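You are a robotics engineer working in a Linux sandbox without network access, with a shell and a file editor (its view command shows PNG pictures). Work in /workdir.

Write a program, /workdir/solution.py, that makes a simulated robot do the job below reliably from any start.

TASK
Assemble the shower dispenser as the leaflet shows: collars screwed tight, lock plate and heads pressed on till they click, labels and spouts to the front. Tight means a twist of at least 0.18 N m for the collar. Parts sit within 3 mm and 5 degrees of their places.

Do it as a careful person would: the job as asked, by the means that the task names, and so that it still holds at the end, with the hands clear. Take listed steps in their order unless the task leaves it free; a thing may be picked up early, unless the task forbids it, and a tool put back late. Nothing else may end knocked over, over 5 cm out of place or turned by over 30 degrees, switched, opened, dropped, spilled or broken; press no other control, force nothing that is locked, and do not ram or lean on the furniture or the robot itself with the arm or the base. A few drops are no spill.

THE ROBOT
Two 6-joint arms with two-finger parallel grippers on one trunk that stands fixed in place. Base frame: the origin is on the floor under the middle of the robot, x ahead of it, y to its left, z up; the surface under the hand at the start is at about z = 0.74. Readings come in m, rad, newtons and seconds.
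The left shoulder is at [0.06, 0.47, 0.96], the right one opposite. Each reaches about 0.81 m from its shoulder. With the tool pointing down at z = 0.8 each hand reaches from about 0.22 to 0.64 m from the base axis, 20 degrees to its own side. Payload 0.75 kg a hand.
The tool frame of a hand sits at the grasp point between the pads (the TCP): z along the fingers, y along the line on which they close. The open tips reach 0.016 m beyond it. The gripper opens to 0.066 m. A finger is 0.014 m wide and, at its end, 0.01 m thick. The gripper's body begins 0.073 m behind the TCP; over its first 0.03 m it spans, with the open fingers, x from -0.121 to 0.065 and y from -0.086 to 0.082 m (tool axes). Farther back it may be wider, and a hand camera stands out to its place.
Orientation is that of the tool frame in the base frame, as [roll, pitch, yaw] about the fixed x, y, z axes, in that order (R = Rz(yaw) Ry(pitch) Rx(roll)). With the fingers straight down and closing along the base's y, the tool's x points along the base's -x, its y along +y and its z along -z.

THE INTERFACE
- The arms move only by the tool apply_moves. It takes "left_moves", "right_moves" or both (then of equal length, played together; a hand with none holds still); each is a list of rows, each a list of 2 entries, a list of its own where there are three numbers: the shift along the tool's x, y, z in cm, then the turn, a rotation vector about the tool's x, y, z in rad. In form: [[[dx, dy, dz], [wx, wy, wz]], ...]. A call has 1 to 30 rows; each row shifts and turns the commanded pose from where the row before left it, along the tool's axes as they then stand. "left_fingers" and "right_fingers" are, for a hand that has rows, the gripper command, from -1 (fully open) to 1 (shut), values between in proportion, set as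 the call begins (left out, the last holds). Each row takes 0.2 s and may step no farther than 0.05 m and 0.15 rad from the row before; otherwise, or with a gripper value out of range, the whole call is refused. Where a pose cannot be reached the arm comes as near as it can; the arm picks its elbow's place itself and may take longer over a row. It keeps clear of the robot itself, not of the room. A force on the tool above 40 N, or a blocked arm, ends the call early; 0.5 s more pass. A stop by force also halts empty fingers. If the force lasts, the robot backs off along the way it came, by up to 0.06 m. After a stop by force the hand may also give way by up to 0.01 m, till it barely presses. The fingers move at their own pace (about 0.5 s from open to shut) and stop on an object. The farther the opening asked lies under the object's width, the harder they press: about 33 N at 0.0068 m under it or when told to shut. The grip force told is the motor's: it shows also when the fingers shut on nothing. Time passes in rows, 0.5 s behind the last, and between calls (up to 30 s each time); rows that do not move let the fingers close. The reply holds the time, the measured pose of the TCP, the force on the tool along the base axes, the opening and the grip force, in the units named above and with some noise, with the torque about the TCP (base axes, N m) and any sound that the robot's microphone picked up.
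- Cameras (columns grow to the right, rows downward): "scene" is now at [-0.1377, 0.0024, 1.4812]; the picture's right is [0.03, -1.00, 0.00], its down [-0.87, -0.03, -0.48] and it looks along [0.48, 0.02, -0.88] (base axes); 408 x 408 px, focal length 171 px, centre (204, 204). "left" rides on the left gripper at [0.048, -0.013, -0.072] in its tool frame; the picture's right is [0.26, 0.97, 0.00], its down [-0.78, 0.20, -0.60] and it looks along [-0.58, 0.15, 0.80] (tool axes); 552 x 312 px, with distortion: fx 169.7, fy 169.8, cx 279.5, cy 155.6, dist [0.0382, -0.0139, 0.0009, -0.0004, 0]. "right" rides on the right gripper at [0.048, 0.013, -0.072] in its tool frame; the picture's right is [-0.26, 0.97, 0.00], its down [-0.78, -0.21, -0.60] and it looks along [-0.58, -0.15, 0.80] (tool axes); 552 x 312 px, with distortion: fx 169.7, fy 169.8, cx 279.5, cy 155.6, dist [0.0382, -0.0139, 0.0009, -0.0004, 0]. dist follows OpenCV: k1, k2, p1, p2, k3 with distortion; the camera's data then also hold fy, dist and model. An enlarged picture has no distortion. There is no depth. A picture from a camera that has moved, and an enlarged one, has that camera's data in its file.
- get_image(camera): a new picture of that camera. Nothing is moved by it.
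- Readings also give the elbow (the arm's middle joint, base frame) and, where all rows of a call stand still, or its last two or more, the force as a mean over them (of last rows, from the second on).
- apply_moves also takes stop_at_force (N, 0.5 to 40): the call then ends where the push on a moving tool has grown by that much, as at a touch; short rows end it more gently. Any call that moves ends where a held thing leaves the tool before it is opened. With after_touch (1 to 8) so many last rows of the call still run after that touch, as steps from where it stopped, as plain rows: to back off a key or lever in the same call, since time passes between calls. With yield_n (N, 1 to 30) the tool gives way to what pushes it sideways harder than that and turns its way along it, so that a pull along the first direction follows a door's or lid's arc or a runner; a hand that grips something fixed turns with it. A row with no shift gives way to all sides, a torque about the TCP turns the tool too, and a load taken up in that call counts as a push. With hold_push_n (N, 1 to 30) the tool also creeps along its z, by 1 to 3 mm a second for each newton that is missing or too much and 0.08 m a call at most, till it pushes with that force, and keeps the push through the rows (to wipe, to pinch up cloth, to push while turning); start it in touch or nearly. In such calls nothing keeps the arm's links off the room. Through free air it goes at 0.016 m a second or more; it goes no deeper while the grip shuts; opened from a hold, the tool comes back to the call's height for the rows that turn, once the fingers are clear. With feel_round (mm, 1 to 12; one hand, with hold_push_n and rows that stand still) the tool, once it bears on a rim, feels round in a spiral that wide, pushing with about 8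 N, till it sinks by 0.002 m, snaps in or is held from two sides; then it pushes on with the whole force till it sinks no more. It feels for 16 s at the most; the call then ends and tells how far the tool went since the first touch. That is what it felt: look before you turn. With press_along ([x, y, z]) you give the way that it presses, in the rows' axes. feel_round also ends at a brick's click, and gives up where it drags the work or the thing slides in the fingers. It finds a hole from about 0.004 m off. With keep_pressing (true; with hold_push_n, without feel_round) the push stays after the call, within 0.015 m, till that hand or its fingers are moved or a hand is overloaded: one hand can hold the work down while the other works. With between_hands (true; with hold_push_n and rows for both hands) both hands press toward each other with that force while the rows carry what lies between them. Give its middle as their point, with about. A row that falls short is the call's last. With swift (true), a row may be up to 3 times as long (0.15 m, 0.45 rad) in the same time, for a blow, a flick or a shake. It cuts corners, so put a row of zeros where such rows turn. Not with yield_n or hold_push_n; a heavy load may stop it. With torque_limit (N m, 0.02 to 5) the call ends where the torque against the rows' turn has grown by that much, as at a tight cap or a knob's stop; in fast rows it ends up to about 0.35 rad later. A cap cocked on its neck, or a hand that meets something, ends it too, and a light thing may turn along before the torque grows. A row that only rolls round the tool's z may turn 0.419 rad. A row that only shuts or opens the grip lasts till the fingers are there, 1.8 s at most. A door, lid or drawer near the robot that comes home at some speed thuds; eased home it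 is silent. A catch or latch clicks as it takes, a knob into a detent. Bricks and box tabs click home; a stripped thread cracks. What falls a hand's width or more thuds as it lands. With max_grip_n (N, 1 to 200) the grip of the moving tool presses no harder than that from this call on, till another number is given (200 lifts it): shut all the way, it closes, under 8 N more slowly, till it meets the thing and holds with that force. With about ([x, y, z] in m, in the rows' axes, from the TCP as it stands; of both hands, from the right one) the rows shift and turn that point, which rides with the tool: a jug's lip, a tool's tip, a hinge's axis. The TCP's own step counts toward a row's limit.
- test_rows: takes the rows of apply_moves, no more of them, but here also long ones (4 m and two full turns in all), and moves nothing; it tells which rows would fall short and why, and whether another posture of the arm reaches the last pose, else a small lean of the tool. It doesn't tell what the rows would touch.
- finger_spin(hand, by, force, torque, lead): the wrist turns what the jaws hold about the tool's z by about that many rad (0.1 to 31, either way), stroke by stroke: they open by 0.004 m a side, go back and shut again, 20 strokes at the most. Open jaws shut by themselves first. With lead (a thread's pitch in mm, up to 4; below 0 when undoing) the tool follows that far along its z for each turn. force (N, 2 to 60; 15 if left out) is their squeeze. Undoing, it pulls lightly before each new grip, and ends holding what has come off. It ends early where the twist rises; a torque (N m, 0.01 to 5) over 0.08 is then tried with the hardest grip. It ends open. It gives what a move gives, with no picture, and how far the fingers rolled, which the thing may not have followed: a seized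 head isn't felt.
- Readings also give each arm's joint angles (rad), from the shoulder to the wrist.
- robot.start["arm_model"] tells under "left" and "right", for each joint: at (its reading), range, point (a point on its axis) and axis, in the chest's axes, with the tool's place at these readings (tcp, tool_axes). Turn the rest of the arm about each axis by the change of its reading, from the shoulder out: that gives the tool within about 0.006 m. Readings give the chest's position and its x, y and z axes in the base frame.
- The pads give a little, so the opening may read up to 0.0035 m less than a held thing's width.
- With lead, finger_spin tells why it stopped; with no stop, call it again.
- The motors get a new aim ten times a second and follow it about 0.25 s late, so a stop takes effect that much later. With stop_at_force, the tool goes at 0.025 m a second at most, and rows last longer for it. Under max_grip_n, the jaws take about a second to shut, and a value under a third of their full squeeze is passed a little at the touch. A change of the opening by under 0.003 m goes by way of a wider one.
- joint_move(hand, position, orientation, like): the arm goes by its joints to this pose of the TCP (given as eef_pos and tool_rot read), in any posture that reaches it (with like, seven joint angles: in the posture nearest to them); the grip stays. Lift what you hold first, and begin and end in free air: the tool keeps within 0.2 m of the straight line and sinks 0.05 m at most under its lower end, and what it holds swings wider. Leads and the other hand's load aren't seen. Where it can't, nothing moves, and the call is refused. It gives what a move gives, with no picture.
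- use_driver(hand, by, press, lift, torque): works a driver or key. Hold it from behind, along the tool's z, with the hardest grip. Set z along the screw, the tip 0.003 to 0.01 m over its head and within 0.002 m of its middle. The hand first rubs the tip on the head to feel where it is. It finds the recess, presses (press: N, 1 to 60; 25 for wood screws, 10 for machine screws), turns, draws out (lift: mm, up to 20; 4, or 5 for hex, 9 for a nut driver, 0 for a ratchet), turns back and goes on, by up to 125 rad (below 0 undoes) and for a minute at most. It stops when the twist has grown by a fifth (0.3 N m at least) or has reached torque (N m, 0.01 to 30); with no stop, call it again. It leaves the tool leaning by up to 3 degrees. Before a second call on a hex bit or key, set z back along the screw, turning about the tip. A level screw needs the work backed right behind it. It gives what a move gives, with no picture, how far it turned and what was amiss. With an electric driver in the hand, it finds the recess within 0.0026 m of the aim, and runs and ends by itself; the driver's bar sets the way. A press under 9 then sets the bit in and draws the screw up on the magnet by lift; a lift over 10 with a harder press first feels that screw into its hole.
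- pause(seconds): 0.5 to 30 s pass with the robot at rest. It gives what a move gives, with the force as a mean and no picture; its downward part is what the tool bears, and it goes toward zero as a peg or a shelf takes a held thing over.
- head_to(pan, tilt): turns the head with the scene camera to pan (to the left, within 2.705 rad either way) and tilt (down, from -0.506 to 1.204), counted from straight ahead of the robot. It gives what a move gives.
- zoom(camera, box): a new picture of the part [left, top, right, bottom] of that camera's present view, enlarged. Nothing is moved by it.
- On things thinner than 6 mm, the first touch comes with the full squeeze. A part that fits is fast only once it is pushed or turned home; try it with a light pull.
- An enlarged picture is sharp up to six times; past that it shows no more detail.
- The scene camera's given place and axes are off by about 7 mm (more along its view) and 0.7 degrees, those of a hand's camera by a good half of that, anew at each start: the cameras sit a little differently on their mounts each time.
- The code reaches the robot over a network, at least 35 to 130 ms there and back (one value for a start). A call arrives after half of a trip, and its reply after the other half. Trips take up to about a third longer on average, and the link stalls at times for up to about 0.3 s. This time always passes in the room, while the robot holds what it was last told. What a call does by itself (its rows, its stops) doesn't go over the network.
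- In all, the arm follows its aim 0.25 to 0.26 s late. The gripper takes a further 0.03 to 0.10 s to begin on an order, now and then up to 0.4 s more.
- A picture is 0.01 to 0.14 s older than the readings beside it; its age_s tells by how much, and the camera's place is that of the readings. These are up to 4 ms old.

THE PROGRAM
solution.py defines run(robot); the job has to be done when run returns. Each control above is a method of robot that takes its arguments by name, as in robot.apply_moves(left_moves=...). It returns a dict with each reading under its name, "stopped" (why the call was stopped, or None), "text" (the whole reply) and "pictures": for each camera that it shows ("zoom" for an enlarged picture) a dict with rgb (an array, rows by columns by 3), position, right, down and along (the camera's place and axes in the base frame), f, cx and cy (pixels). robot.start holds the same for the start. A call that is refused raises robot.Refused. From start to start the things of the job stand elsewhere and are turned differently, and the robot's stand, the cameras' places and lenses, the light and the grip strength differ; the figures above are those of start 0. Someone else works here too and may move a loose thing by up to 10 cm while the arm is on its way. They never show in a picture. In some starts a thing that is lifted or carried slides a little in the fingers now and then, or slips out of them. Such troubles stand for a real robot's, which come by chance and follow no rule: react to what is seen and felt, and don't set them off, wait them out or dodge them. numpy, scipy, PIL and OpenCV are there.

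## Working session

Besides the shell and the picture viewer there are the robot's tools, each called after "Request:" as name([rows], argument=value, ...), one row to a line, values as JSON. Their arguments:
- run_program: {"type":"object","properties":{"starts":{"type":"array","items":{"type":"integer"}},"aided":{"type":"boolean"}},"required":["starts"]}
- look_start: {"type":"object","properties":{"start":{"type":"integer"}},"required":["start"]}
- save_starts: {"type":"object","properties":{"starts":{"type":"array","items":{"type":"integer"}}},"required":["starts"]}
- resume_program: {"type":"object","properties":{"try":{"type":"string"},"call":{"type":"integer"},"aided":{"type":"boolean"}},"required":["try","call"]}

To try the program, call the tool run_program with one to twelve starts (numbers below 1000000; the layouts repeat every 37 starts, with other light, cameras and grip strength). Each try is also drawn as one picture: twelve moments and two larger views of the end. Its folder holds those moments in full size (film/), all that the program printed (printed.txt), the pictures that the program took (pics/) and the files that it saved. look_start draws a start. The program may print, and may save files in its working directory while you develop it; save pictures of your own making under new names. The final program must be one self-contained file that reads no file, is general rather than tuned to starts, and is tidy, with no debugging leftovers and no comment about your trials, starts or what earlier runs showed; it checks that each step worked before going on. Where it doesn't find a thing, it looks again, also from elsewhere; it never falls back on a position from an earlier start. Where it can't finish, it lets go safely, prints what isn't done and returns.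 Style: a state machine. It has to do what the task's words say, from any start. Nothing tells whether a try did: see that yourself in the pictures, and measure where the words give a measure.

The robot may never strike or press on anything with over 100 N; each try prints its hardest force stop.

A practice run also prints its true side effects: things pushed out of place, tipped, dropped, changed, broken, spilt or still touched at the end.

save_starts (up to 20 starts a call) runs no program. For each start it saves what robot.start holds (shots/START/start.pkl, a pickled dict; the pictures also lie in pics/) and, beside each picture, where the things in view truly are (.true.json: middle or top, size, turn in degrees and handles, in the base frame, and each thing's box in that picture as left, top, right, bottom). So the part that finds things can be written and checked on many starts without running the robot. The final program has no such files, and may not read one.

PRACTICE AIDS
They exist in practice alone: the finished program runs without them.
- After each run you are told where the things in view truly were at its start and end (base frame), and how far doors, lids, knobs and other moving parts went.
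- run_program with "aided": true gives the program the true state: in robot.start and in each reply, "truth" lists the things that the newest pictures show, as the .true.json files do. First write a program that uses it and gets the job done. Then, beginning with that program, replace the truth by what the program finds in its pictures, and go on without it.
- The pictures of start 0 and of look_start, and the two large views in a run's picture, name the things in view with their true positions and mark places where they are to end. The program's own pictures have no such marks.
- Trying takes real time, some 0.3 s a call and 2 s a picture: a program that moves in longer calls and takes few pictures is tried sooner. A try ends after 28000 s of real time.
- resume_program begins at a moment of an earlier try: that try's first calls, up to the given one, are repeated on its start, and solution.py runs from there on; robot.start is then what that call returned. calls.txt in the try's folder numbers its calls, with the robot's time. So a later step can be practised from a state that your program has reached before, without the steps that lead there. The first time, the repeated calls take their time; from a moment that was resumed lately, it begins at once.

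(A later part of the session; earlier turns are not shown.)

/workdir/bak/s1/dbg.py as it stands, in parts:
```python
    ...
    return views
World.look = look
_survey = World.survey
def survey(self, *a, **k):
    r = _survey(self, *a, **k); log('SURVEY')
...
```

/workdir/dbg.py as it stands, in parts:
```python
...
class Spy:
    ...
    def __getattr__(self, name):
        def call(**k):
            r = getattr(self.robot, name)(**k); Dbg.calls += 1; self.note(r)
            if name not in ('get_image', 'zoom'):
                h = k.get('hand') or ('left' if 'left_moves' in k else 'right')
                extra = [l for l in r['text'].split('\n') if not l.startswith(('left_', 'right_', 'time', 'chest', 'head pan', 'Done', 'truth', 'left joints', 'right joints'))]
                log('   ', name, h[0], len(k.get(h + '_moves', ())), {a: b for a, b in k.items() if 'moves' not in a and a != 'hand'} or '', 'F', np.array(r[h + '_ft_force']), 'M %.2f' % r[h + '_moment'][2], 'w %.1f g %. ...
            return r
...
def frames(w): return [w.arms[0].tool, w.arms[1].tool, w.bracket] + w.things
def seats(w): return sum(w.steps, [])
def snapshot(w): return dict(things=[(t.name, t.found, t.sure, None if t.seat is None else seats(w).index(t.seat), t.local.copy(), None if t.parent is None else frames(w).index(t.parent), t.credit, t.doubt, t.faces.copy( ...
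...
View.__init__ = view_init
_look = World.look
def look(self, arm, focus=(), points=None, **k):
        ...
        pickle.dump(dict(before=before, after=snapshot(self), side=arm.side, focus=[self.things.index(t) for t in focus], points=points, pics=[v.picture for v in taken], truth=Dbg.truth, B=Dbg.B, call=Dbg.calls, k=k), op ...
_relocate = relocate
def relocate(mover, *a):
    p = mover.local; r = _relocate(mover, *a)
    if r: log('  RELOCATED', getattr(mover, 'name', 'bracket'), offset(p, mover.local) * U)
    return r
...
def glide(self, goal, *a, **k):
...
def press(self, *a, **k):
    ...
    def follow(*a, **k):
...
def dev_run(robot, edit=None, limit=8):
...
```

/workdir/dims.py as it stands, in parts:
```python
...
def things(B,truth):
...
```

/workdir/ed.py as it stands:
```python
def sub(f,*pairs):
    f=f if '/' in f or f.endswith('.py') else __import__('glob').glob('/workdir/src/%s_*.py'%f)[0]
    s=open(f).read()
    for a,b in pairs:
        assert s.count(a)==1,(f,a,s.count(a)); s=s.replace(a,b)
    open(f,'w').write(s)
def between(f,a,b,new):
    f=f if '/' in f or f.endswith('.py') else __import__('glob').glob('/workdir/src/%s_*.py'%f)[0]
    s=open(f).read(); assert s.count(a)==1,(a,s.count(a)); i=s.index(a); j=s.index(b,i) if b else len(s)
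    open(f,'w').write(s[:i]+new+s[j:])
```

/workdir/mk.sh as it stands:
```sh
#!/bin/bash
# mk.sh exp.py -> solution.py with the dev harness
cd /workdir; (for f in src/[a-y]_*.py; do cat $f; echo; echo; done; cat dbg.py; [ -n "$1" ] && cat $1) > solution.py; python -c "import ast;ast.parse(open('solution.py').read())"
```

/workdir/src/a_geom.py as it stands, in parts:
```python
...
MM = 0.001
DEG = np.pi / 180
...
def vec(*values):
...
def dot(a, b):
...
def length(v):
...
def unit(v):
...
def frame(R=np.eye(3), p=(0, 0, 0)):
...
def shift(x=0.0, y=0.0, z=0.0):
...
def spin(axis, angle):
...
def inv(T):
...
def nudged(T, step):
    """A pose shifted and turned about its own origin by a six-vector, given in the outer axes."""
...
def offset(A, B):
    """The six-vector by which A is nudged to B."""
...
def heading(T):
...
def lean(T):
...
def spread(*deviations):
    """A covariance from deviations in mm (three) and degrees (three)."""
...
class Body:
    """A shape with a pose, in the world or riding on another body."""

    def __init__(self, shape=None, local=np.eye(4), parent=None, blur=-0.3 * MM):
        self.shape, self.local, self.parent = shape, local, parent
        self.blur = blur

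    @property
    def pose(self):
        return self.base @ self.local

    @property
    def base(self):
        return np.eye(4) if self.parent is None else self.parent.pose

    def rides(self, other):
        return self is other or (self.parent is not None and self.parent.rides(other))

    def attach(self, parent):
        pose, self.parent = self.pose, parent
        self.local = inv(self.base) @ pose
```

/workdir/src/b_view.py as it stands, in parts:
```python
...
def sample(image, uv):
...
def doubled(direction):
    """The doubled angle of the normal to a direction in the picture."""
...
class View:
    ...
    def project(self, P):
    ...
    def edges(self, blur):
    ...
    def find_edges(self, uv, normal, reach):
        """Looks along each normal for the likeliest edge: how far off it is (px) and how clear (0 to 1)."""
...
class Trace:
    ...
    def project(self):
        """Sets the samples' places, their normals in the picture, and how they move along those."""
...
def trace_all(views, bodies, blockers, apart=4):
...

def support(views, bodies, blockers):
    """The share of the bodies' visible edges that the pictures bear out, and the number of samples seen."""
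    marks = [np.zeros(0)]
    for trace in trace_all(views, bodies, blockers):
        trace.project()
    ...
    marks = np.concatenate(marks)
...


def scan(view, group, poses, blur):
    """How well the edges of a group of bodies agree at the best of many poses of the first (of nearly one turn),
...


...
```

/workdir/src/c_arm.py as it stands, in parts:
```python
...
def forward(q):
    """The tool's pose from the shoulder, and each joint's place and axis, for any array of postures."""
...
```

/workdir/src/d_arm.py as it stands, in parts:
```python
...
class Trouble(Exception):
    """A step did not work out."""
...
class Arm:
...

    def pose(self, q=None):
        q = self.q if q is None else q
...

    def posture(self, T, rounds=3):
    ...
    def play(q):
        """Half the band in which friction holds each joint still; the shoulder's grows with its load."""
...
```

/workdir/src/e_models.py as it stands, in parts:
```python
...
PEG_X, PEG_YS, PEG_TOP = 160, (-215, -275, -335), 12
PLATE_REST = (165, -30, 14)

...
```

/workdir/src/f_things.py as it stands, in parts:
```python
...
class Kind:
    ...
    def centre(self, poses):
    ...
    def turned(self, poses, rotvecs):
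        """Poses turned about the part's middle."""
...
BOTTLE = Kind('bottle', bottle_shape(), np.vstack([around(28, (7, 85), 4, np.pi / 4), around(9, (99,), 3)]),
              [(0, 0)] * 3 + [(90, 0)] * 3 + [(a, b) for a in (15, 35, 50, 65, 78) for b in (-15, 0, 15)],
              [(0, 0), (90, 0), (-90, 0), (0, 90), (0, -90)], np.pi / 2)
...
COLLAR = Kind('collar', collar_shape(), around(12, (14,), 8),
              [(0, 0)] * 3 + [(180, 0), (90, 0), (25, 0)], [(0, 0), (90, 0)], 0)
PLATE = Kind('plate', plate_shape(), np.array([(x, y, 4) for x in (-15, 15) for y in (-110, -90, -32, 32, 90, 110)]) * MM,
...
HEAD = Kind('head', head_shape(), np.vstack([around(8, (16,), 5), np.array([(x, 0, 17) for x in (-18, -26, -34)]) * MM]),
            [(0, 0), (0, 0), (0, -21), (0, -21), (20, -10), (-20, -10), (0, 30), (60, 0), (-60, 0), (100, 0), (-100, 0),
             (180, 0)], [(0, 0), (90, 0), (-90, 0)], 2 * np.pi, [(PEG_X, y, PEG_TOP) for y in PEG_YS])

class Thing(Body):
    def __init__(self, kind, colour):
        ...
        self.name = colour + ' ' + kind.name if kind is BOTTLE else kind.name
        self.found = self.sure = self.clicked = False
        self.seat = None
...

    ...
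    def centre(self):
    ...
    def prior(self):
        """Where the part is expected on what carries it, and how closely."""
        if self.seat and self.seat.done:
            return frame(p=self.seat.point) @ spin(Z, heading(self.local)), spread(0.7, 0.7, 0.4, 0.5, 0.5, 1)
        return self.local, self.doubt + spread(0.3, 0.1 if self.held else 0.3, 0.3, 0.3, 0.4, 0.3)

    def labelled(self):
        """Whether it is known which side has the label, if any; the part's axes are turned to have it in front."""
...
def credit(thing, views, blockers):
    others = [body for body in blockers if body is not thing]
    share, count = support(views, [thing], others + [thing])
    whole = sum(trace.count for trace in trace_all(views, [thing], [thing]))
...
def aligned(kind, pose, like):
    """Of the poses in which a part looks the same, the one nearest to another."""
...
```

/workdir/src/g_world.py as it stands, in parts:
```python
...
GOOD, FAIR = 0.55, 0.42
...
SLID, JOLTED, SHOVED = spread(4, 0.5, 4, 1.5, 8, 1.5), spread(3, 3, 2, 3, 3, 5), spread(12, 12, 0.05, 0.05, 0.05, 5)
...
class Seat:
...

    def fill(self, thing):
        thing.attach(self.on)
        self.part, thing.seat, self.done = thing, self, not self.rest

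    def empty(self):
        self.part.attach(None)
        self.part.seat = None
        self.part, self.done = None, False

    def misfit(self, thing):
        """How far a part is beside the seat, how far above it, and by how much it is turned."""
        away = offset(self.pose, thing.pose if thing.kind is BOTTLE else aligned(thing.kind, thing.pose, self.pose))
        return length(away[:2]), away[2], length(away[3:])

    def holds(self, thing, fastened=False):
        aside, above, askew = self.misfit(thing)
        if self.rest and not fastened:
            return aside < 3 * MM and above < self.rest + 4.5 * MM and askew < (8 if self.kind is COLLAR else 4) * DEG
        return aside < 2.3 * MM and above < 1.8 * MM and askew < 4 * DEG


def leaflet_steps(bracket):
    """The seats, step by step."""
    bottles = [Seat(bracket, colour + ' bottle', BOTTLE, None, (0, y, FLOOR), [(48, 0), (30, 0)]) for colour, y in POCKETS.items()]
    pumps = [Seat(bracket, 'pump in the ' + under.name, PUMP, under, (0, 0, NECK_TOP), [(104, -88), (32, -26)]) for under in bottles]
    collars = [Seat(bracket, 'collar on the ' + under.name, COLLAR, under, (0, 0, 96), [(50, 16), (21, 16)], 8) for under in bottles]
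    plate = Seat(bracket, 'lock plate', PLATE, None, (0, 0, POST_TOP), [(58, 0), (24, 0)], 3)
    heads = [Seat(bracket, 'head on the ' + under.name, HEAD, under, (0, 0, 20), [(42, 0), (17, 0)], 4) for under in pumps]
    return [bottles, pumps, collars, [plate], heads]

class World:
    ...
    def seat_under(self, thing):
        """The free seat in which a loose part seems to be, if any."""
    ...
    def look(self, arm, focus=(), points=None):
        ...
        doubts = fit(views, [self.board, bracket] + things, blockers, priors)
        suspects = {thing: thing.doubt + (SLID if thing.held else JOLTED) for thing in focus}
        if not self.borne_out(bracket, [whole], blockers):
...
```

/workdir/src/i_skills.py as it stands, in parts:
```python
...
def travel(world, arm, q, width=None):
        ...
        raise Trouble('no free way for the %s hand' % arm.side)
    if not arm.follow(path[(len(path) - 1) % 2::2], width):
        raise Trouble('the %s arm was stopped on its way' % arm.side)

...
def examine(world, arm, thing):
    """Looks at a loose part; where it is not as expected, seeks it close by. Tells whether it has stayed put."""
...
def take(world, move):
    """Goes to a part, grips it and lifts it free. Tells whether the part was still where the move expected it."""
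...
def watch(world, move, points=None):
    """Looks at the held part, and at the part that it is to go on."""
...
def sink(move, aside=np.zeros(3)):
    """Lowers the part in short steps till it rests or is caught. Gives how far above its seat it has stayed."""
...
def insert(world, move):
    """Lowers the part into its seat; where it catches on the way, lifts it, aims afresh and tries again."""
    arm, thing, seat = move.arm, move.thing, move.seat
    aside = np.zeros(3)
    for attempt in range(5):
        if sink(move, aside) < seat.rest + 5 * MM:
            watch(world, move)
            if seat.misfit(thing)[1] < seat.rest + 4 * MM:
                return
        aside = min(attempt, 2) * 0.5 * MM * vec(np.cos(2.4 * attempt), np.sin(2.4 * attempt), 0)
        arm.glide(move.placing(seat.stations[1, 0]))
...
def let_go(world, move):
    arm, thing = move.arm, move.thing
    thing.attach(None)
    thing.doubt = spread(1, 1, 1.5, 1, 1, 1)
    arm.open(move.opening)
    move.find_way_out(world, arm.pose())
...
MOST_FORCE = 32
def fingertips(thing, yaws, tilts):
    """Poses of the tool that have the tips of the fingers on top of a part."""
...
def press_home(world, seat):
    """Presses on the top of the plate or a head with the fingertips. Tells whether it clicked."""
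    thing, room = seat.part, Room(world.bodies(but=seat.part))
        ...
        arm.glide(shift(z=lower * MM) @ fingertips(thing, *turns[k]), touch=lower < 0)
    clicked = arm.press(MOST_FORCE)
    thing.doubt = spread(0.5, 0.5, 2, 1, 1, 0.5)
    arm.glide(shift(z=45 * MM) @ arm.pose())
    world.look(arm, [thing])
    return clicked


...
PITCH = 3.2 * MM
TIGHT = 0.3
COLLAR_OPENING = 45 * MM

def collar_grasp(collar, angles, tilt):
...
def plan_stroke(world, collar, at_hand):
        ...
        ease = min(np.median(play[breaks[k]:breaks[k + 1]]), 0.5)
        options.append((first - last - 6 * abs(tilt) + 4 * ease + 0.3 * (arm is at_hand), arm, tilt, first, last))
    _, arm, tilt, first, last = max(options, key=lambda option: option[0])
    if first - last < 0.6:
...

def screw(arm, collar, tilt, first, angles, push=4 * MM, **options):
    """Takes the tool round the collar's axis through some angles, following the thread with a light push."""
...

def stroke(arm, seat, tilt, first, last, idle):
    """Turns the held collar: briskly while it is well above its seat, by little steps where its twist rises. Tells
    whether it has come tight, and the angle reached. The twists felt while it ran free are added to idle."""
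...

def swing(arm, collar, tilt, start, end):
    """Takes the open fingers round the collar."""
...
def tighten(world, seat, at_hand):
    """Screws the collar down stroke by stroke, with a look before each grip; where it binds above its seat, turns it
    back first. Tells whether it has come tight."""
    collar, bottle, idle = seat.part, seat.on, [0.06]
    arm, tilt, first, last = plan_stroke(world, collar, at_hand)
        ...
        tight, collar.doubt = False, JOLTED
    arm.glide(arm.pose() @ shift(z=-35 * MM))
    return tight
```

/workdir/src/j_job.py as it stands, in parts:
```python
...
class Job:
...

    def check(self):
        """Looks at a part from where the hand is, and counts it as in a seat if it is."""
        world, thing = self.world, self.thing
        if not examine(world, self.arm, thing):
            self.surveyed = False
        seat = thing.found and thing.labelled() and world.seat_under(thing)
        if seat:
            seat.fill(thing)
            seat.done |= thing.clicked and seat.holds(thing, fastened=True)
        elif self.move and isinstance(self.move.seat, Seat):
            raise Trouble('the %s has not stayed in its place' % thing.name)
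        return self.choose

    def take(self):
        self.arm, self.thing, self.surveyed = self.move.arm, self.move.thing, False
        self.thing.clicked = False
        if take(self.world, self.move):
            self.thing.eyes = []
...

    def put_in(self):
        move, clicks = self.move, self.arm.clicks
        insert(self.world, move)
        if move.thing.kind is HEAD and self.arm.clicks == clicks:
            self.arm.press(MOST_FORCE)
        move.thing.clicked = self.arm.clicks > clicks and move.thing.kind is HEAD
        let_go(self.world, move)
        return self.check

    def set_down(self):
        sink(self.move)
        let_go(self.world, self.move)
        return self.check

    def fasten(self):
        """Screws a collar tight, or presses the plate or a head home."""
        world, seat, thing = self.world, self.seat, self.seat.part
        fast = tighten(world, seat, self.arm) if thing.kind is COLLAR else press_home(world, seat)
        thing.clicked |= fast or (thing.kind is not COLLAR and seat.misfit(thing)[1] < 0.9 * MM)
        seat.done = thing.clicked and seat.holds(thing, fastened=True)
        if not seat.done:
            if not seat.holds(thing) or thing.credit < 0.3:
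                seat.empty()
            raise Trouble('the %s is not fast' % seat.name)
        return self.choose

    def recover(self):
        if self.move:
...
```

View /workdir/v/a.png

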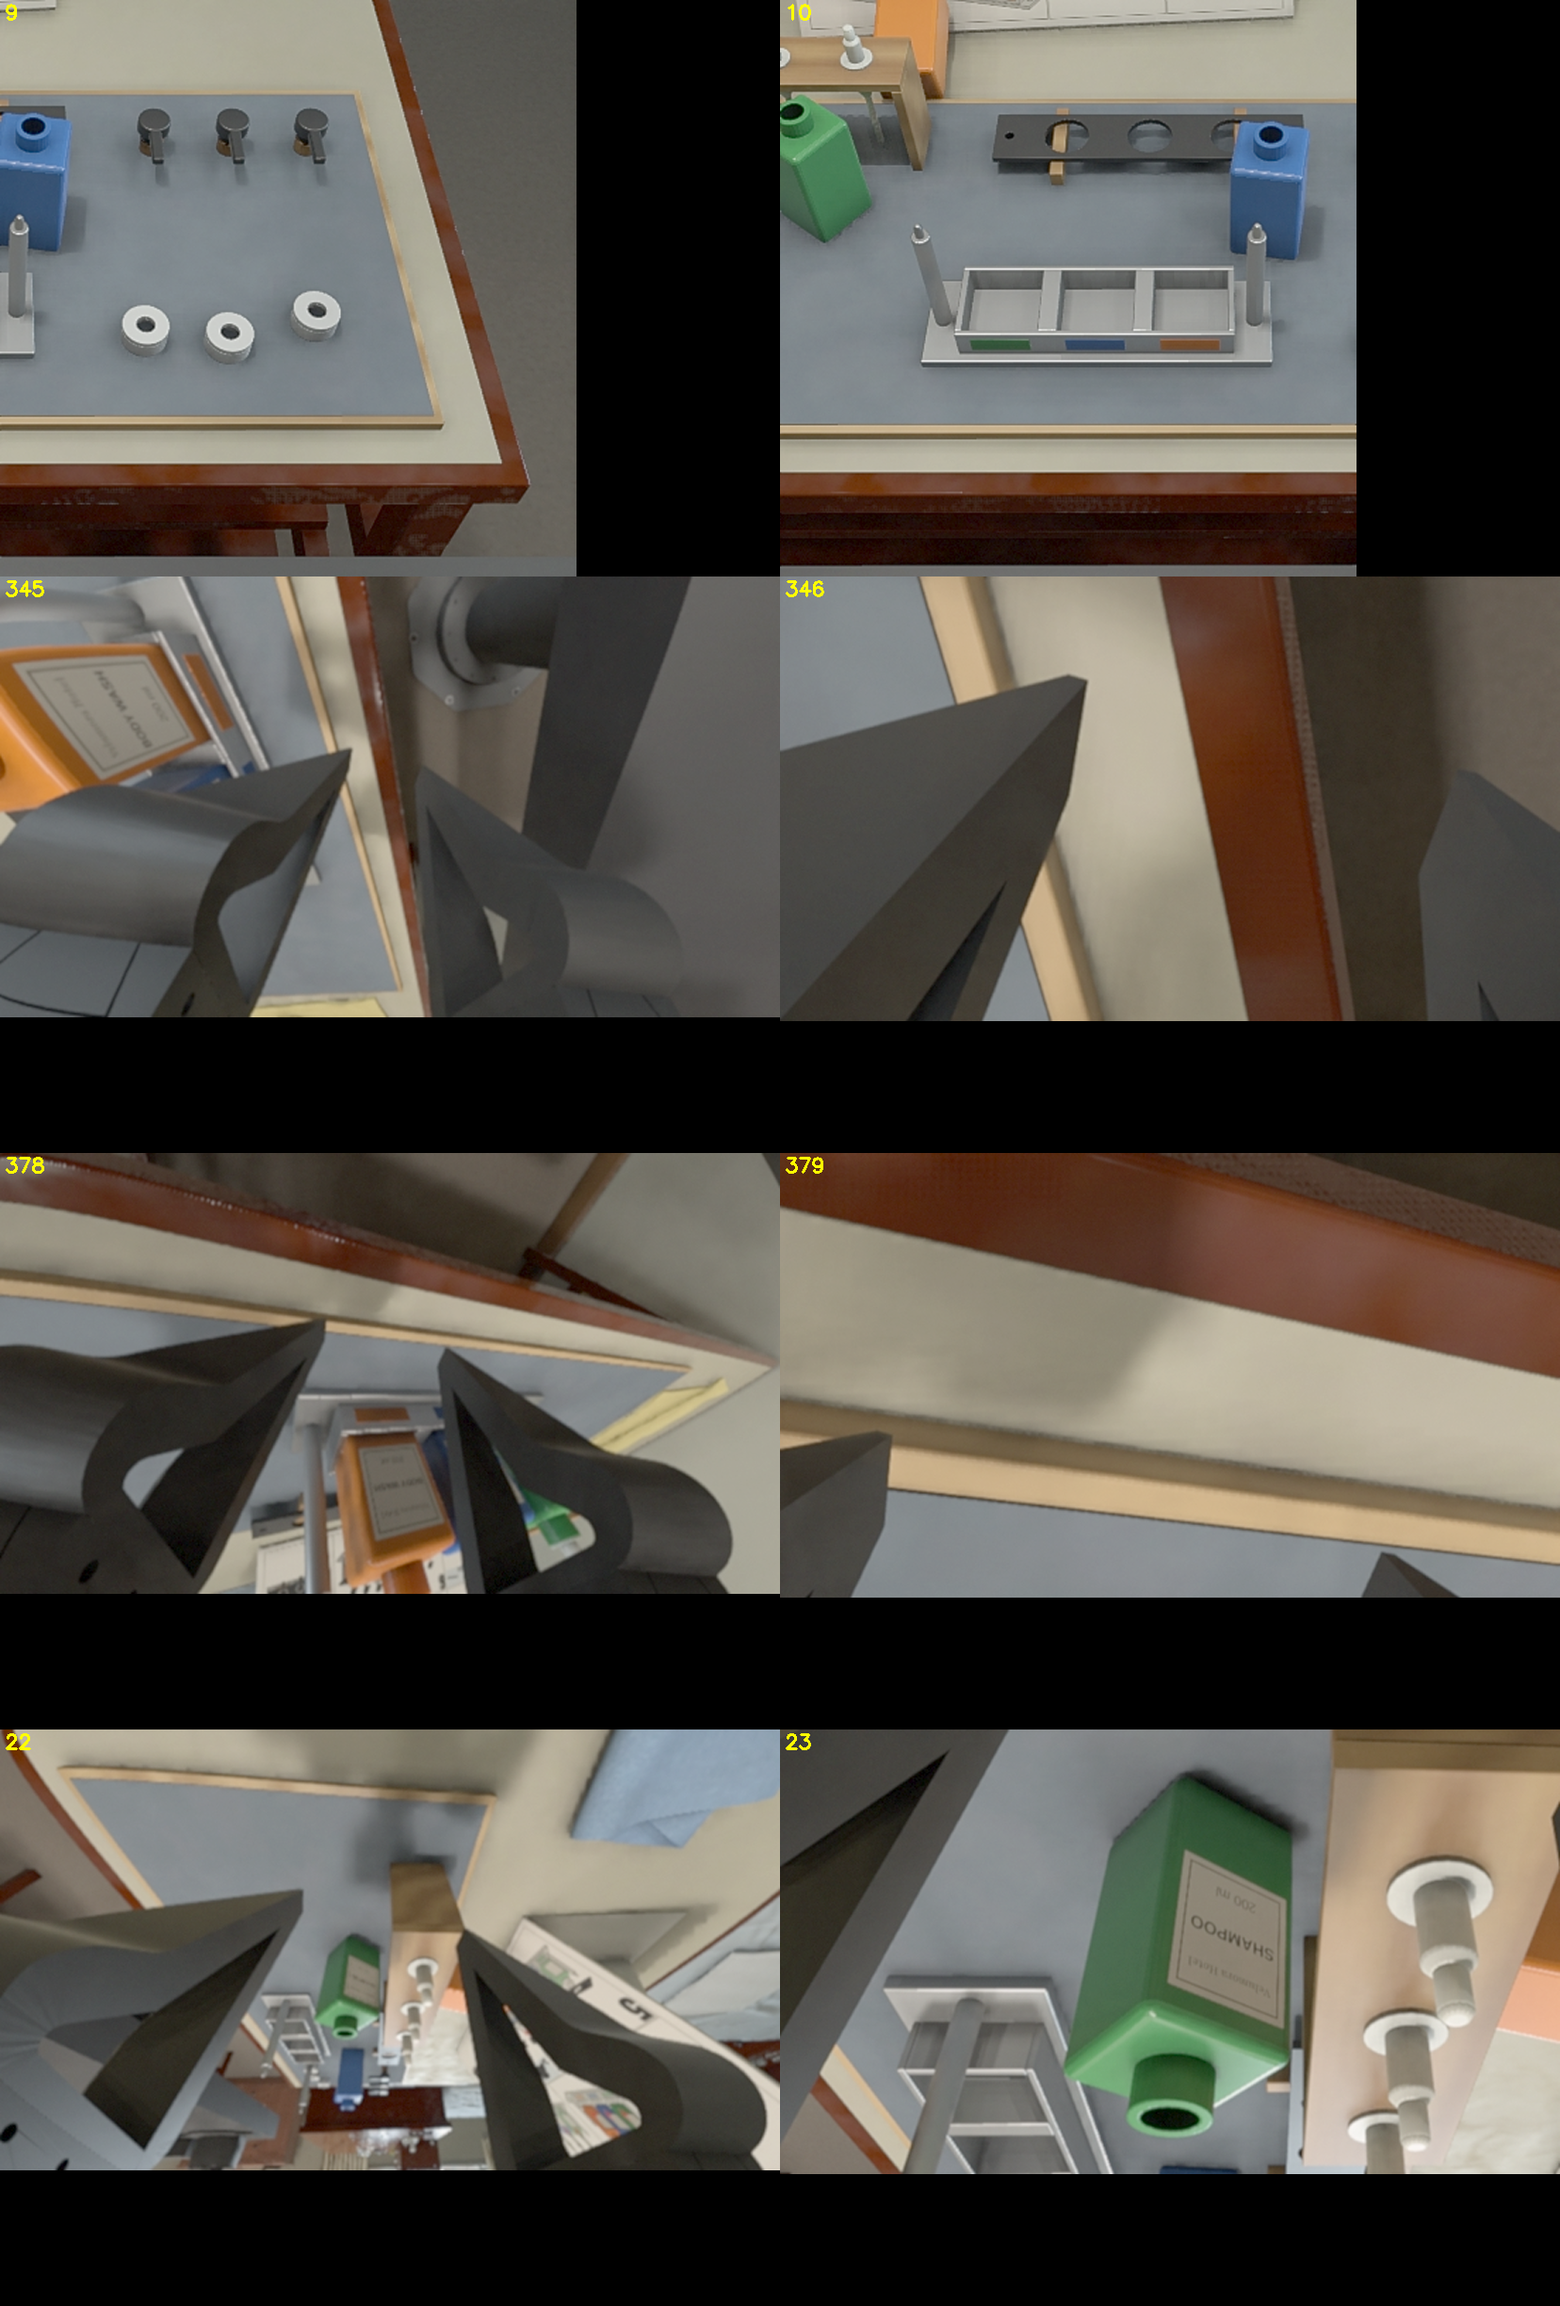

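```bash
cd /workdir; python - <<'E'
from ed import *
sub('dbg.py',("def relocate(mover, *a):","World.look = look\n_relocate = relocate\ndef relocate(mover, *a):"),("_relocate = relocate\nWorld.look","World.look"))
between('b','def support(views','def scan(',
'''def support(views, bodies, blockers, evenly=False):
    """The share of the bodies' visible edges that the pictures bear out, and the number of samples seen. Taken evenly,
    it is low unless edges of all directions are borne out, so that a mere stripe does not pass for a part."""
    marks, ways = [np.zeros(0)], [np.zeros((0, 2))]
    for trace in trace_all(views, bodies, blockers):
        trace.project()
        near = 0.8 + 0.25 * length(trace.pull) * MM
        off, clear = trace.view.find_edges(trace.uv, trace.normal, 2 * near)
        ways.append(doubled(trace.normal[:, ::-1] * (1, -1)))
        along = dot(unit(sample(trace.view.edges(0.7), trace.uv + off[:, None] * trace.normal)), ways[-1])
        marks.append(np.sqrt(clear) * np.exp(-(off / near) ** 4) * (along > 0.6))
    marks, angles = np.concatenate(marks), np.arange(8) * np.pi / 4
    share = marks.sum() / (len(marks) + 5)
    if evenly:
        weights = np.maximum(np.vstack(ways) @ [np.cos(angles), np.sin(angles)] + 0.3, 0)
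        share = min(share, 1.25 * np.min((marks @ weights + 3 * share) / (weights.sum(0) + 3)))
    return share, len(marks)


''')
sub('f',("share, count = support(views, [thing], others + [thing])","share, count = support(views, [thing], others + [thing], evenly=True)"),
("""(90, 0), (25, 0)], [(0, 0), (90, 0)], 0)""","""(90, 0), (25, 0)], [(0, 0), (90, 0)], 0, [(-5, y, 0) for y in COLLAR_YS])"""),
("self.found = self.sure = self.clicked = False","self.found = self.sure = self.fast = False"),
('''        """Where the part is expected on what carries it, and how closely."""
        if self.seat and self.seat.done:
            return frame(p=self.seat.point) @ spin(Z, heading(self.local)), spread(0.7, 0.7, 0.4, 0.5, 0.5, 1)
''','''        """Where the part is expected on what carries it, and how closely. In a seat it only stirs within the play."""
        if self.seat and self.seat.done:
            return nudged(self.local, 0.05 * offset(self.local, self.seat.middle())), 0.9 * self.doubt + 0.1 * PLAY
'''),
("class Thing(Body):","PLAY = spread(0.7, 0.7, 0.4, 0.5, 0.5, 1)\n\n\nclass Thing(Body):"))
sub('e',("PLATE_REST = (165, -30, 14)","COLLAR_YS = (-195, -255, -315)\nPLATE_REST = (165, -30, 14)"))
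between('g','    def fill(self, thing):','def leaflet_steps','''    def fill(self, thing):
        thing.attach(self.on)
        self.part, thing.seat = thing, self

    def middle(self):
        """The pose of the seat's part, on what is under it, in the middle of its play."""
        return frame(p=self.point) @ spin(Z, heading(self.part.local))

    def confirm(self):
        part, gain = self.part, PLAY @ np.linalg.inv(PLAY + 4 * self.part.doubt)
        part.local, part.doubt = nudged(self.middle(), gain @ offset(self.middle(), part.local)), PLAY / 2
        self.done = True

    def empty(self):
        self.part.attach(None)
        self.part.seat, self.part.fast = None, False
        self.part, self.done = None, False

    def misfit(self, thing):
        """How far a part is beside the seat, how far above it, and by how much it is turned."""
        away = offset(self.pose, thing.pose if thing.kind is BOTTLE else aligned(thing.kind, thing.pose, self.pose))
        return length(away[:2]), away[2], length(away[3:])

    def holds(self, thing):
        aside, above, askew = self.misfit(thing)
        return aside < 3.5 * MM and above < self.rest + 4.5 * MM and askew < 8 * DEG


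''')
sub('g',("suspects = {thing: thing.doubt + (SLID if thing.held else JOLTED) for thing in focus}",
"suspects = {t: t.doubt + (SLID if t.held else JOLTED) for t in focus if not (t.seat and t.seat.done)}"))
sub('d',('''    def pose(self, q=None):''','''    @property
    def twist(self):
        """The torque against a clockwise turn about the fingers' axis."""
        return -self.told[:3, 2] @ self.reply[self.side + '_moment']

    def pose(self, q=None):'''))
sub('i',("""    if not arm.follow(path[(len(path) - 1) % 2::2], width):
""","""    path = np.vstack([arm.q, path])
    steps = offset(forward(path[:-1])[0], forward(path[1:])[0])
    way = np.r_[0, np.cumsum(np.maximum(length(steps[:, :3]) / (30 * MM), length(steps[:, 3:]) / 0.13))]
    stops = np.linspace(0, way[-1], int(way[-1]) + 2)[1:]
    if not arm.follow(np.transpose([np.interp(stops, way, joint) for joint in path.T]), width):
"""),
("0.3 * (arm is at_hand)","0.8 * (arm is at_hand)"),("TIGHT = 0.3\n","TIGHT = 0.31\n"),
("collar, bottle, idle = seat.part, seat.on, [0.06]","collar, bottle = seat.part, seat.on"),("first, last, idle)\n        turned","first, last)\n        turned"))
between('i','def screw(arm','def swing(','''def screw(arm, collar, tilt, first, angles, push=4 * MM, wait=0):
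    """Takes the tool round the collar's axis through some angles, following the thread with a light push."""
    tools = shift(z=(angles - first) * PITCH / (2 * np.pi) - push) @ collar_grasp(collar, angles, tilt)
    if not arm.follow(arm.posture(tools)[0], touch=True, wait=wait):
        raise Trouble('the %s hand was stopped at the collar' % arm.side)
    return angles[-1]


def stroke(arm, seat, tilt, first, last):
    """Turns the held collar: briskly while it is well above its seat, then step by step, feeling the twist, and
    by little steps where that rises. Tells whether it has come tight, and the angle reached."""
    collar, angle, strong = seat.part, first, 0
    brisk = max(last, first - (seat.misfit(collar)[1] - 1.5 * MM) * 2 * np.pi / PITCH)
    if brisk < first - 0.2:
        angle = screw(arm, collar, tilt, first, np.arange(first - 0.13, brisk - 0.07, -0.13))
    while angle > last + 0.03 and arm.width > arm.held_width - 2 * MM:
        near = arm.twist > 0.14
        angle = screw(arm, collar, tilt, first, vec(angle - (0.04 if near else 0.12)), wait=2 * near)
        strong += arm.twist > 0.7 * TIGHT
        if arm.twist > (1 if near else 1.3) * TIGHT or strong > 5:
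            return True, angle
    return False, angle


''')
between('j','    def check(self):','    def take(self):','''    def check(self):
        """Looks at a part from where the hand is, and counts it as in a seat if it is."""
        world, thing = self.world, self.thing
        if not examine(world, self.arm, thing):
            self.surveyed = False
        seat = thing.found and thing.labelled() and world.seat_under(thing)
        if seat:
            seat.fill(thing)
            if not seat.rest:
                seat.confirm()
        elif self.move and isinstance(self.move.seat, Seat):
            raise Trouble('the %s has not stayed in its place' % thing.name)
        return self.choose

''')
sub('j',("        self.thing.clicked = False\n",""))
between('j','    def put_in(self):','    def set_down(self):','''    def put_in(self):
        move, clicks = self.move, self.arm.clicks
        insert(self.world, move)
        if move.thing.kind is HEAD and (self.arm.clicks > clicks or self.arm.press(MOST_FORCE)):
            move.thing.fast = True
        let_go(self.world, move)
        if not move.thing.fast:
            return self.check
        self.world.look(self.arm, [move.thing])
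        move.seat.confirm()
        return self.choose

''')
between('j','    def fasten(self):','    def recover(self):','''    def fasten(self):
        """Screws a collar tight, or presses the plate or a head home."""
        world, seat, thing = self.world, self.seat, self.seat.part
        if not thing.fast:
            tighten(world, seat, self.arm) if thing.kind is COLLAR else press_home(world, seat)
        if not thing.fast:
            if not seat.holds(thing) or thing.credit < 0.3:
                seat.empty()
            raise Trouble('the %s is not fast' % seat.name)
        seat.confirm()
        return self.choose

''')
sub('i',("""    thing.attach(None)
    thing.doubt = spread(1, 1, 1.5, 1, 1, 1)
""","""    move.seat.fill(thing) if thing.fast else thing.attach(None)
    thing.doubt = spread(1, 1, 1.5, 1, 1, 1)
"""),
("""with the fingertips. Tells whether it clicked.""","""with the fingertips. It is fast if it clicks or is seen to be down."""),
("    clicked = arm.press(MOST_FORCE)\n","    thing.fast = arm.press(MOST_FORCE)\n"),
("    return clicked\n","    thing.fast |= seat.holds(thing) and thing.credit > GOOD and seat.misfit(thing)[1] < 0.9 * MM\n"),
("""back first. Tells whether it has come tight.""","""back."""),
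("""    arm.glide(arm.pose() @ shift(z=-35 * MM))
    return tight
""","""    collar.fast = tight
    arm.glide(arm.pose() @ shift(z=-35 * MM))
"""),
("""            watch(world, move)
            if seat.misfit(thing)[1] < seat.rest + 4 * MM:
                return
""","""            if arm.clicks > clicks:
                return
            watch(world, move)
            if seat.misfit(thing)[1] < seat.rest + 4 * MM:
                return
"""),("    aside = np.zeros(3)\n    for attempt","    aside, clicks = np.zeros(3), arm.clicks\n    for attempt"),
("        if sink(move, aside) < seat.rest + 5 * MM:\n            if arm.clicks > clicks:\n                return\n","        height = sink(move, aside)\n        if arm.clicks > clicks:\n            return\n        if height < seat.rest + 5 * MM:\n"))
sub('dbg.py',("'M %.2f' % r[h + '_moment'][2]","'M %.2f' % -(Rotation.from_euler('xyz', r[h + '_tool_rot']).as_matrix()[:, 2] @ r[h + '_moment'])"))
E
grep -n "clicked" src/*.py; grep -n "_relocate\|World.look" dbg.py; time python t8.py
```

```text
67:_look = World.look
82:World.look = look
83:_relocate = relocate
85:    p = mover.local; r = _relocate(mover, *a)
37 True [-4.49 -7.67 13.71  0.   -0.01  0.14] 2.8 3.1 11.1 [10.07 -1.95 -1.4 ]
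    green bottle 0.76 (array([-2.14, -0.26,  1.96]), 91, 90, 42) 
38 True [12.78  7.85  4.76  0.01  0.01  0.11] 1.9 2.8 12.7 [10.77 -1.12  1.79]
39 True [12.32 -3.21  7.11  0.    0.01  0.16] 1.5 2.4 12.4 [7.67 1.35 1.28]
    orange bottle 0.78 (array([ 3.92,  0.  , -2.84]), 92, 90, 32) 
    pump 0.73 (array([2.81, 1.24, 0.28]), 3, 0, 0) 
40 True [ 2.44  2.04  6.06  0.   -0.02  0.14] 1.9 2.9 14.8 [6.47 0.64 0.61]
    green bottle 0.58 (array([-5.14,  0.69,  6.61]), 99, 90, 0) 
43 True [ 0.2   8.48  5.4  -0.    0.    0.02] 1.8 2.0 12.2 [ 8.84  0.27 -1.6 ]
    orange bottle 0.82 (array([-8.39, -3.09,  8.13]), 76, 75, 7) 
45 True [ 6.21 -2.77 -2.33  0.   -0.03  0.22] 1.6 2.0 13.0 [ 7.53 -1.54  0.35]
    blue bottle 0.85 (array([-0.12, -0.21,  2.22]), 90, 82, 8) 
    head 0.75 (array([ 0.03, -0.34,  1.06]), 16, 8, -1) 
46 True [-0.14 -5.02  5.37 -0.   -0.02  0.03] 1.5 2.0 12.1 [ 5.77 -2.08  0.74]
48 True [-1.91 -0.77 11.75  0.   -0.01  0.07] 1.5 1.8 17.0 [ 7.84 -2.89 -0.41]
    head 0.35 (array([-6.67, -1.18, -0.97]), 6, 95, 107) 
52 True [ 6.55 -4.74 -7.   -0.   -0.01 -0.02] 2.1 2.7 12.9 [ 9.08  1.86 -1.46]
54 True [ 3.38 -5.71 -2.45 -0.01 -0.02  0.02] 2.3 3.1 11.9 [10.67  1.01  1.26]
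    green bottle 0.8 (array([-3.  , -2.47,  3.61]), 91, 90, -8) 
    head 0.61 (array([2.7 , 2.65, 3.41]), 50, 0, -1) 
55 True [ 2.09 -2.91  0.86 -0.   -0.02 -0.02] 1.8 2.5 13.1 [10.31 -1.4  -0.8 ]
    orange bottle 0.76 (array([-0.52, -0.69,  0.63]), 92, 90, 10) 
    head 0.74 (array([5.81, 0.72, 0.67]), 54, 0, 7) 
58 True [ 0.98  8.95  2.65 -0.    0.   -0.1 ] 1.7 2.7 16.5 [6.65 0.69 0.01]
    green bottle 0.61 (array([-4.28, -1.91,  4.18]), 57, 64, -7) 
61 True [ 0.38 -1.29  3.11  0.   -0.01  0.01] 1.7 1.8 13.5 [ 6.82 -1.11  0.93]
    head 0.56 (array([-1.73,  1.94,  7.64]), 165, 24, -3) 
64 True [19.76 -6.03 -5.59 -0.    0.01  0.17] 2.0 2.6 10.9 [ 8.3  -1.26 -0.38]
65 True [19.19  7.6  -2.43 -0.   -0.01  0.16] 1.7 2.6 10.7 [ 8.45  1.59 -1.08]
70 True [ 0.04 -1.01  2.48 -0.01 -0.01  0.1 ] 2.1 2.5 10.5 [13.94  1.93  1.01]
real	4m40.347s
user	5m54.851s
sys	0m5.606s
```

```bash
cd /workdir; cat > exp.py <<'E'
def run(robot):
    global best_move
    _best = best_move
    def best_move(world, things, seats):
        n = sum(not s.part for s in seats)
        return _best(world, sorted(things, key=lambda t: -lean(t.pose))[:n], seats)
    def edit(job):
        w = job.world; _choose = job.choose
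        def choose():
            if len(w.steps[0]) == 3:
                k = min(range(3), key=lambda k: (lean(w.things[k].pose) > 0.1) + 0.5 * (not w.things[k].labelled()) + abs(w.things[k].centre[0]))
                w.steps = [[w.steps[i][k]] for i in (0, 1, 2, 4)]
            return _choose()
        job.choose = choose
    dev_run(robot, edit, 3)
E
python - <<'E'
from ed import *
sub('dbg.py',("def seats(w): return sum(w.steps, [])","def seats(w): return w.seats"))
E
./mk.sh exp.py
```

```text
(no output)
```

Request:
run_program(starts=[8,11,17,24], aided=true)

```text
start 8: the program ran to its end; ended at 358 s after 263 calls; force stops 0; side effects: none; picture: runs/027_start8/film.png
truly, at the start (base frame, m): shampoo bottle middle [0.486, 0.35, 0.803], turned 162.0 degrees; pump middle [0.565, 0.39, 0.816], turned -90.0 degrees; conditioner bottle middle [0.671, 0.112, 0.772], turned 89.0 degrees; body wash bottle middle [0.358, 0.37, 0.803], turned -50.0 degrees; collar middle [0.39, -0.105, 0.758], turned -90.0 degrees; pump head middle [0.541, -0.125, 0.772], turned -90.0 degrees; collar middle [0.39, -0.165, 0.758], turned -90.0 degrees; pump head middle [0.548, -0.176, 0.762], turned 117.0 degrees; collar middle [0.402, -0.236, 0.758], turned 87.0 degrees; pump head middle [0.541, -0.245, 0.772], turned -90.0 degrees; lock plate middle [0.56, 0.06, 0.766], turned -90.0 degrees; dispenser bracket middle [0.395, 0.09, 0.806], turned -90.0 degrees; dispenser parts board middle [0.465, 0.09, 0.792], turned -90.0 degrees; yellow cloth middle [0.469, 0.615, 0.746]
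truly, at the end (base frame, m): shampoo bottle middle [0.486, 0.35, 0.803], turned 162.0 degrees; conditioner bottle middle [0.671, 0.112, 0.772], turned 90.0 degrees; pump middle [0.395, 0.026, 0.836], turned -30.0 degrees; body wash bottle middle [0.396, 0.026, 0.811], turned -90.0 degrees; collar middle [0.396, 0.026, 0.862], turned 15.0 degrees; pump head middle [0.541, -0.125, 0.772], turned -90.0 degrees; collar middle [0.39, -0.165, 0.758], turned -90.0 degrees; pump head middle [0.549, -0.176, 0.762], turned 118.0 degrees; collar middle [0.402, -0.236, 0.758], turned 87.0 degrees; pump head middle [0.381, 0.026, 0.896], turned -89.0 degrees; lock plate middle [0.56, 0.06, 0.766], turned -90.0 degrees
The dispenser is assembled.

start 11: the program ran to its end; ended at 556 s after 365 calls; force stops 0; side effects: none; picture: runs/027_start11/film.png
truly, at the start (base frame, m): shampoo bottle middle [0.416, 0.347, 0.803], turned 76.0 degrees; conditioner bottle middle [0.494, 0.391, 0.803], turned -54.0 degrees; body wash bottle middle [0.712, 0.43, 0.765], turned 164.0 degrees; collar middle [0.39, -0.055, 0.758], turned -90.0 degrees; pump head middle [0.535, -0.081, 0.76], turned 22.0 degrees; collar middle [0.39, -0.115, 0.758], turned -90.0 degrees; pump head middle [0.541, -0.135, 0.772], turned -90.0 degrees; collar middle [0.39, -0.175, 0.758], turned -90.0 degrees; pump head middle [0.551, -0.223, 0.76], turned -17.0 degrees; lock plate middle [0.56, 0.11, 0.766], turned -90.0 degrees; yellow cloth middle [0.469, 0.665, 0.746]; dispenser bracket middle [0.395, 0.14, 0.806], turned -90.0 degrees; dispenser parts board middle [0.465, 0.14, 0.792], turned -90.0 degrees
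truly, at the end (base frame, m): shampoo bottle middle [0.412, 0.345, 0.803], turned 75.0 degrees; conditioner bottle middle [0.386, 0.138, 0.811], turned -93.0 degrees; body wash bottle middle [0.712, 0.43, 0.765], turned 164.0 degrees; collar middle [0.386, 0.138, 0.862], turned 106.0 degrees; pump head middle [0.334, -0.202, 0.758], turned -27.0 degrees; collar middle [0.375, -0.117, 0.758], turned -91.0 degrees; pump head middle [0.524, -0.14, 0.771], turned -91.0 degrees; collar middle [0.46, -0.224, 0.758], turned -90.0 degrees; pump head middle [0.589, -0.231, 0.759], turned -18.0 degrees; lock plate middle [0.55, 0.104, 0.766], turned -91.0 degrees
Trouble: the head did not come into the fingers.
Trouble: the right camera does not show the board and the bracket where they were.
Trouble: the right camera does not show the board and the bracket where they were.
Not done: green bottle, orange bottle, pump in the green bottle, pump in the orange bottle, collar on the green bottle, collar on the orange bottle, lock plate, head on the pump in the green bottle, head on the pump in the blue bottle, head on the pump in the orange bottle.

start 17: the program ran to its end; ended at 350 s after 269 calls; force stops 2, the hardest at 52 N; side effects: shower head is still touched; picture: runs/027_start17/film.png
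truly, at the start (base frame, m): shampoo bottle middle [0.586, 0.398, 0.765], turned 3.0 degrees; pump middle [0.465, 0.44, 0.816], turned -90.0 degrees; conditioner bottle middle [0.391, 0.214, 0.803], turned 7.0 degrees; pump middle [0.465, 0.38, 0.816], turned -90.0 degrees; body wash bottle middle [0.385, 0.297, 0.803], turned 69.0 degrees; pump middle [0.465, 0.32, 0.816], turned -90.0 degrees; collar middle [0.29, -0.055, 0.758], turned -90.0 degrees; pump head middle [0.441, -0.075, 0.772], turned -90.0 degrees; collar middle [0.275, -0.12, 0.758], turned -98.0 degrees; pump head middle [0.441, -0.135, 0.772], turned -90.0 degrees; collar middle [0.276, -0.191, 0.758], turned 134.0 degrees; pump head middle [0.44, -0.205, 0.76], turned -153.0 degrees; lock plate middle [0.46, 0.11, 0.766], turned -90.0 degrees; dispenser bracket middle [0.295, 0.14, 0.806], turned -90.0 degrees; dispenser parts board middle [0.365, 0.14, 0.792], turned -90.0 degrees; leaflet middle [0.709, 0.129, 0.873], turned -78.0 degrees
truly, at the end (base frame, m): shampoo bottle middle [0.586, 0.398, 0.765], turned 3.0 degrees; pump middle [0.355, -0.041, 0.828], turned -179.0 degrees; conditioner bottle middle [0.391, 0.214, 0.803], turned 7.0 degrees; pump middle [0.465, 0.38, 0.816], turned -90.0 degrees; body wash bottle middle [0.354, -0.039, 0.804], turned -105.0 degrees; pump middle [0.465, 0.32, 0.816], turned -90.0 degrees; collar middle [0.354, -0.041, 0.854], turned -7.0 degrees; pump head middle [0.441, -0.075, 0.772], turned -90.0 degrees; collar middle [0.275, -0.12, 0.758], turned -98.0 degrees; pump head middle [0.445, -0.125, 0.772], turned -134.0 degrees; collar middle [0.276, -0.191, 0.758], turned 134.0 degrees; pump head middle [0.341, -0.038, 0.888], turned -109.0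 degrees; lock plate middle [0.46, 0.11, 0.766], turned -90.0 degrees; dispenser bracket middle [0.296, 0.139, 0.806], turned -90.0 degrees; dispenser parts board middle [0.365, 0.14, 0.792], turned -90.0 degrees; leaflet middle [0.709, 0.129, 0.873], turned -78.0 degrees
Trouble: the head cannot be brought over its place.
Trouble: out of reach of the right hand.
Trouble: the right arm was stopped on its way.
Trouble: the right arm was stopped on its way.
Not done: green bottle, blue bottle, pump in the green bottle, pump in the blue bottle, collar on the green bottle, collar on the blue bottle, lock plate, head on the pump in the green bottle, head on the pump in the blue bottle, head on the pump in the orange bottle.

start 24: the program ran to its end; ended at 477 s after 391 calls; force stops 0; side effects: none; picture: runs/027_start24/film.png
truly, at the start (base frame, m): shampoo bottle middle [0.338, 0.41, 0.803], turned 25.0 degrees; pump middle [0.465, 0.44, 0.816], turned -90.0 degrees; conditioner bottle middle [0.373, 0.138, 0.803], turned -100.0 degrees; pump middle [0.465, 0.38, 0.816], turned -90.0 degrees; body wash bottle middle [0.518, 0.451, 0.803], turned -174.0 degrees; pump middle [0.465, 0.32, 0.816], turned -90.0 degrees; collar middle [0.29, -0.055, 0.758], turned -90.0 degrees; pump head middle [0.441, -0.075, 0.772], turned -90.0 degrees; collar middle [0.29, -0.115, 0.758], turned -90.0 degrees; pump head middle [0.441, -0.135, 0.772], turned -90.0 degrees; collar middle [0.288, -0.184, 0.758], turned -18.0 degrees; pump head middle [0.436, -0.204, 0.758], turned -139.0 degrees; lock plate middle [0.46, 0.11, 0.766], turned -90.0 degrees; dispenser bracket middle [0.295, 0.14, 0.806], turned -90.0 degrees; dispenser parts board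 middle [0.365, 0.14, 0.792], turned -90.0 degrees; leaflet middle [0.7, 0.141, 0.873], turned -81.0 degrees
truly, at the end (base frame, m): shampoo bottle middle [0.339, 0.41, 0.803], turned 26.0 degrees; pump middle [0.466, 0.441, 0.816], turned -90.0 degrees; conditioner bottle middle [0.298, 0.139, 0.811], turned -90.0 degrees; pump middle [0.298, 0.139, 0.836], turned -89.0 degrees; body wash bottle middle [0.519, 0.452, 0.803], turned -174.0 degrees; pump middle [0.466, 0.321, 0.816], turned -90.0 degrees; collar middle [0.356, -0.116, 0.758], turned -87.0 degrees; pump head middle [0.445, -0.074, 0.772], turned -90.0 degrees; collar middle [0.298, 0.139, 0.862], turned 173.0 degrees; pump head middle [0.445, -0.134, 0.772], turned -90.0 degrees; collar middle [0.292, -0.184, 0.758], turned -18.0 degrees; pump head middle [0.284, 0.139, 0.896], turned -90.0 degrees; lock plate middle [0.463, 0.111, 0.766], turned -90.0 degrees; yellow cloth middle [0.369, 0.665, 0.746]
Trouble: the head does not go into its place.
The dispenser is assembled.
```

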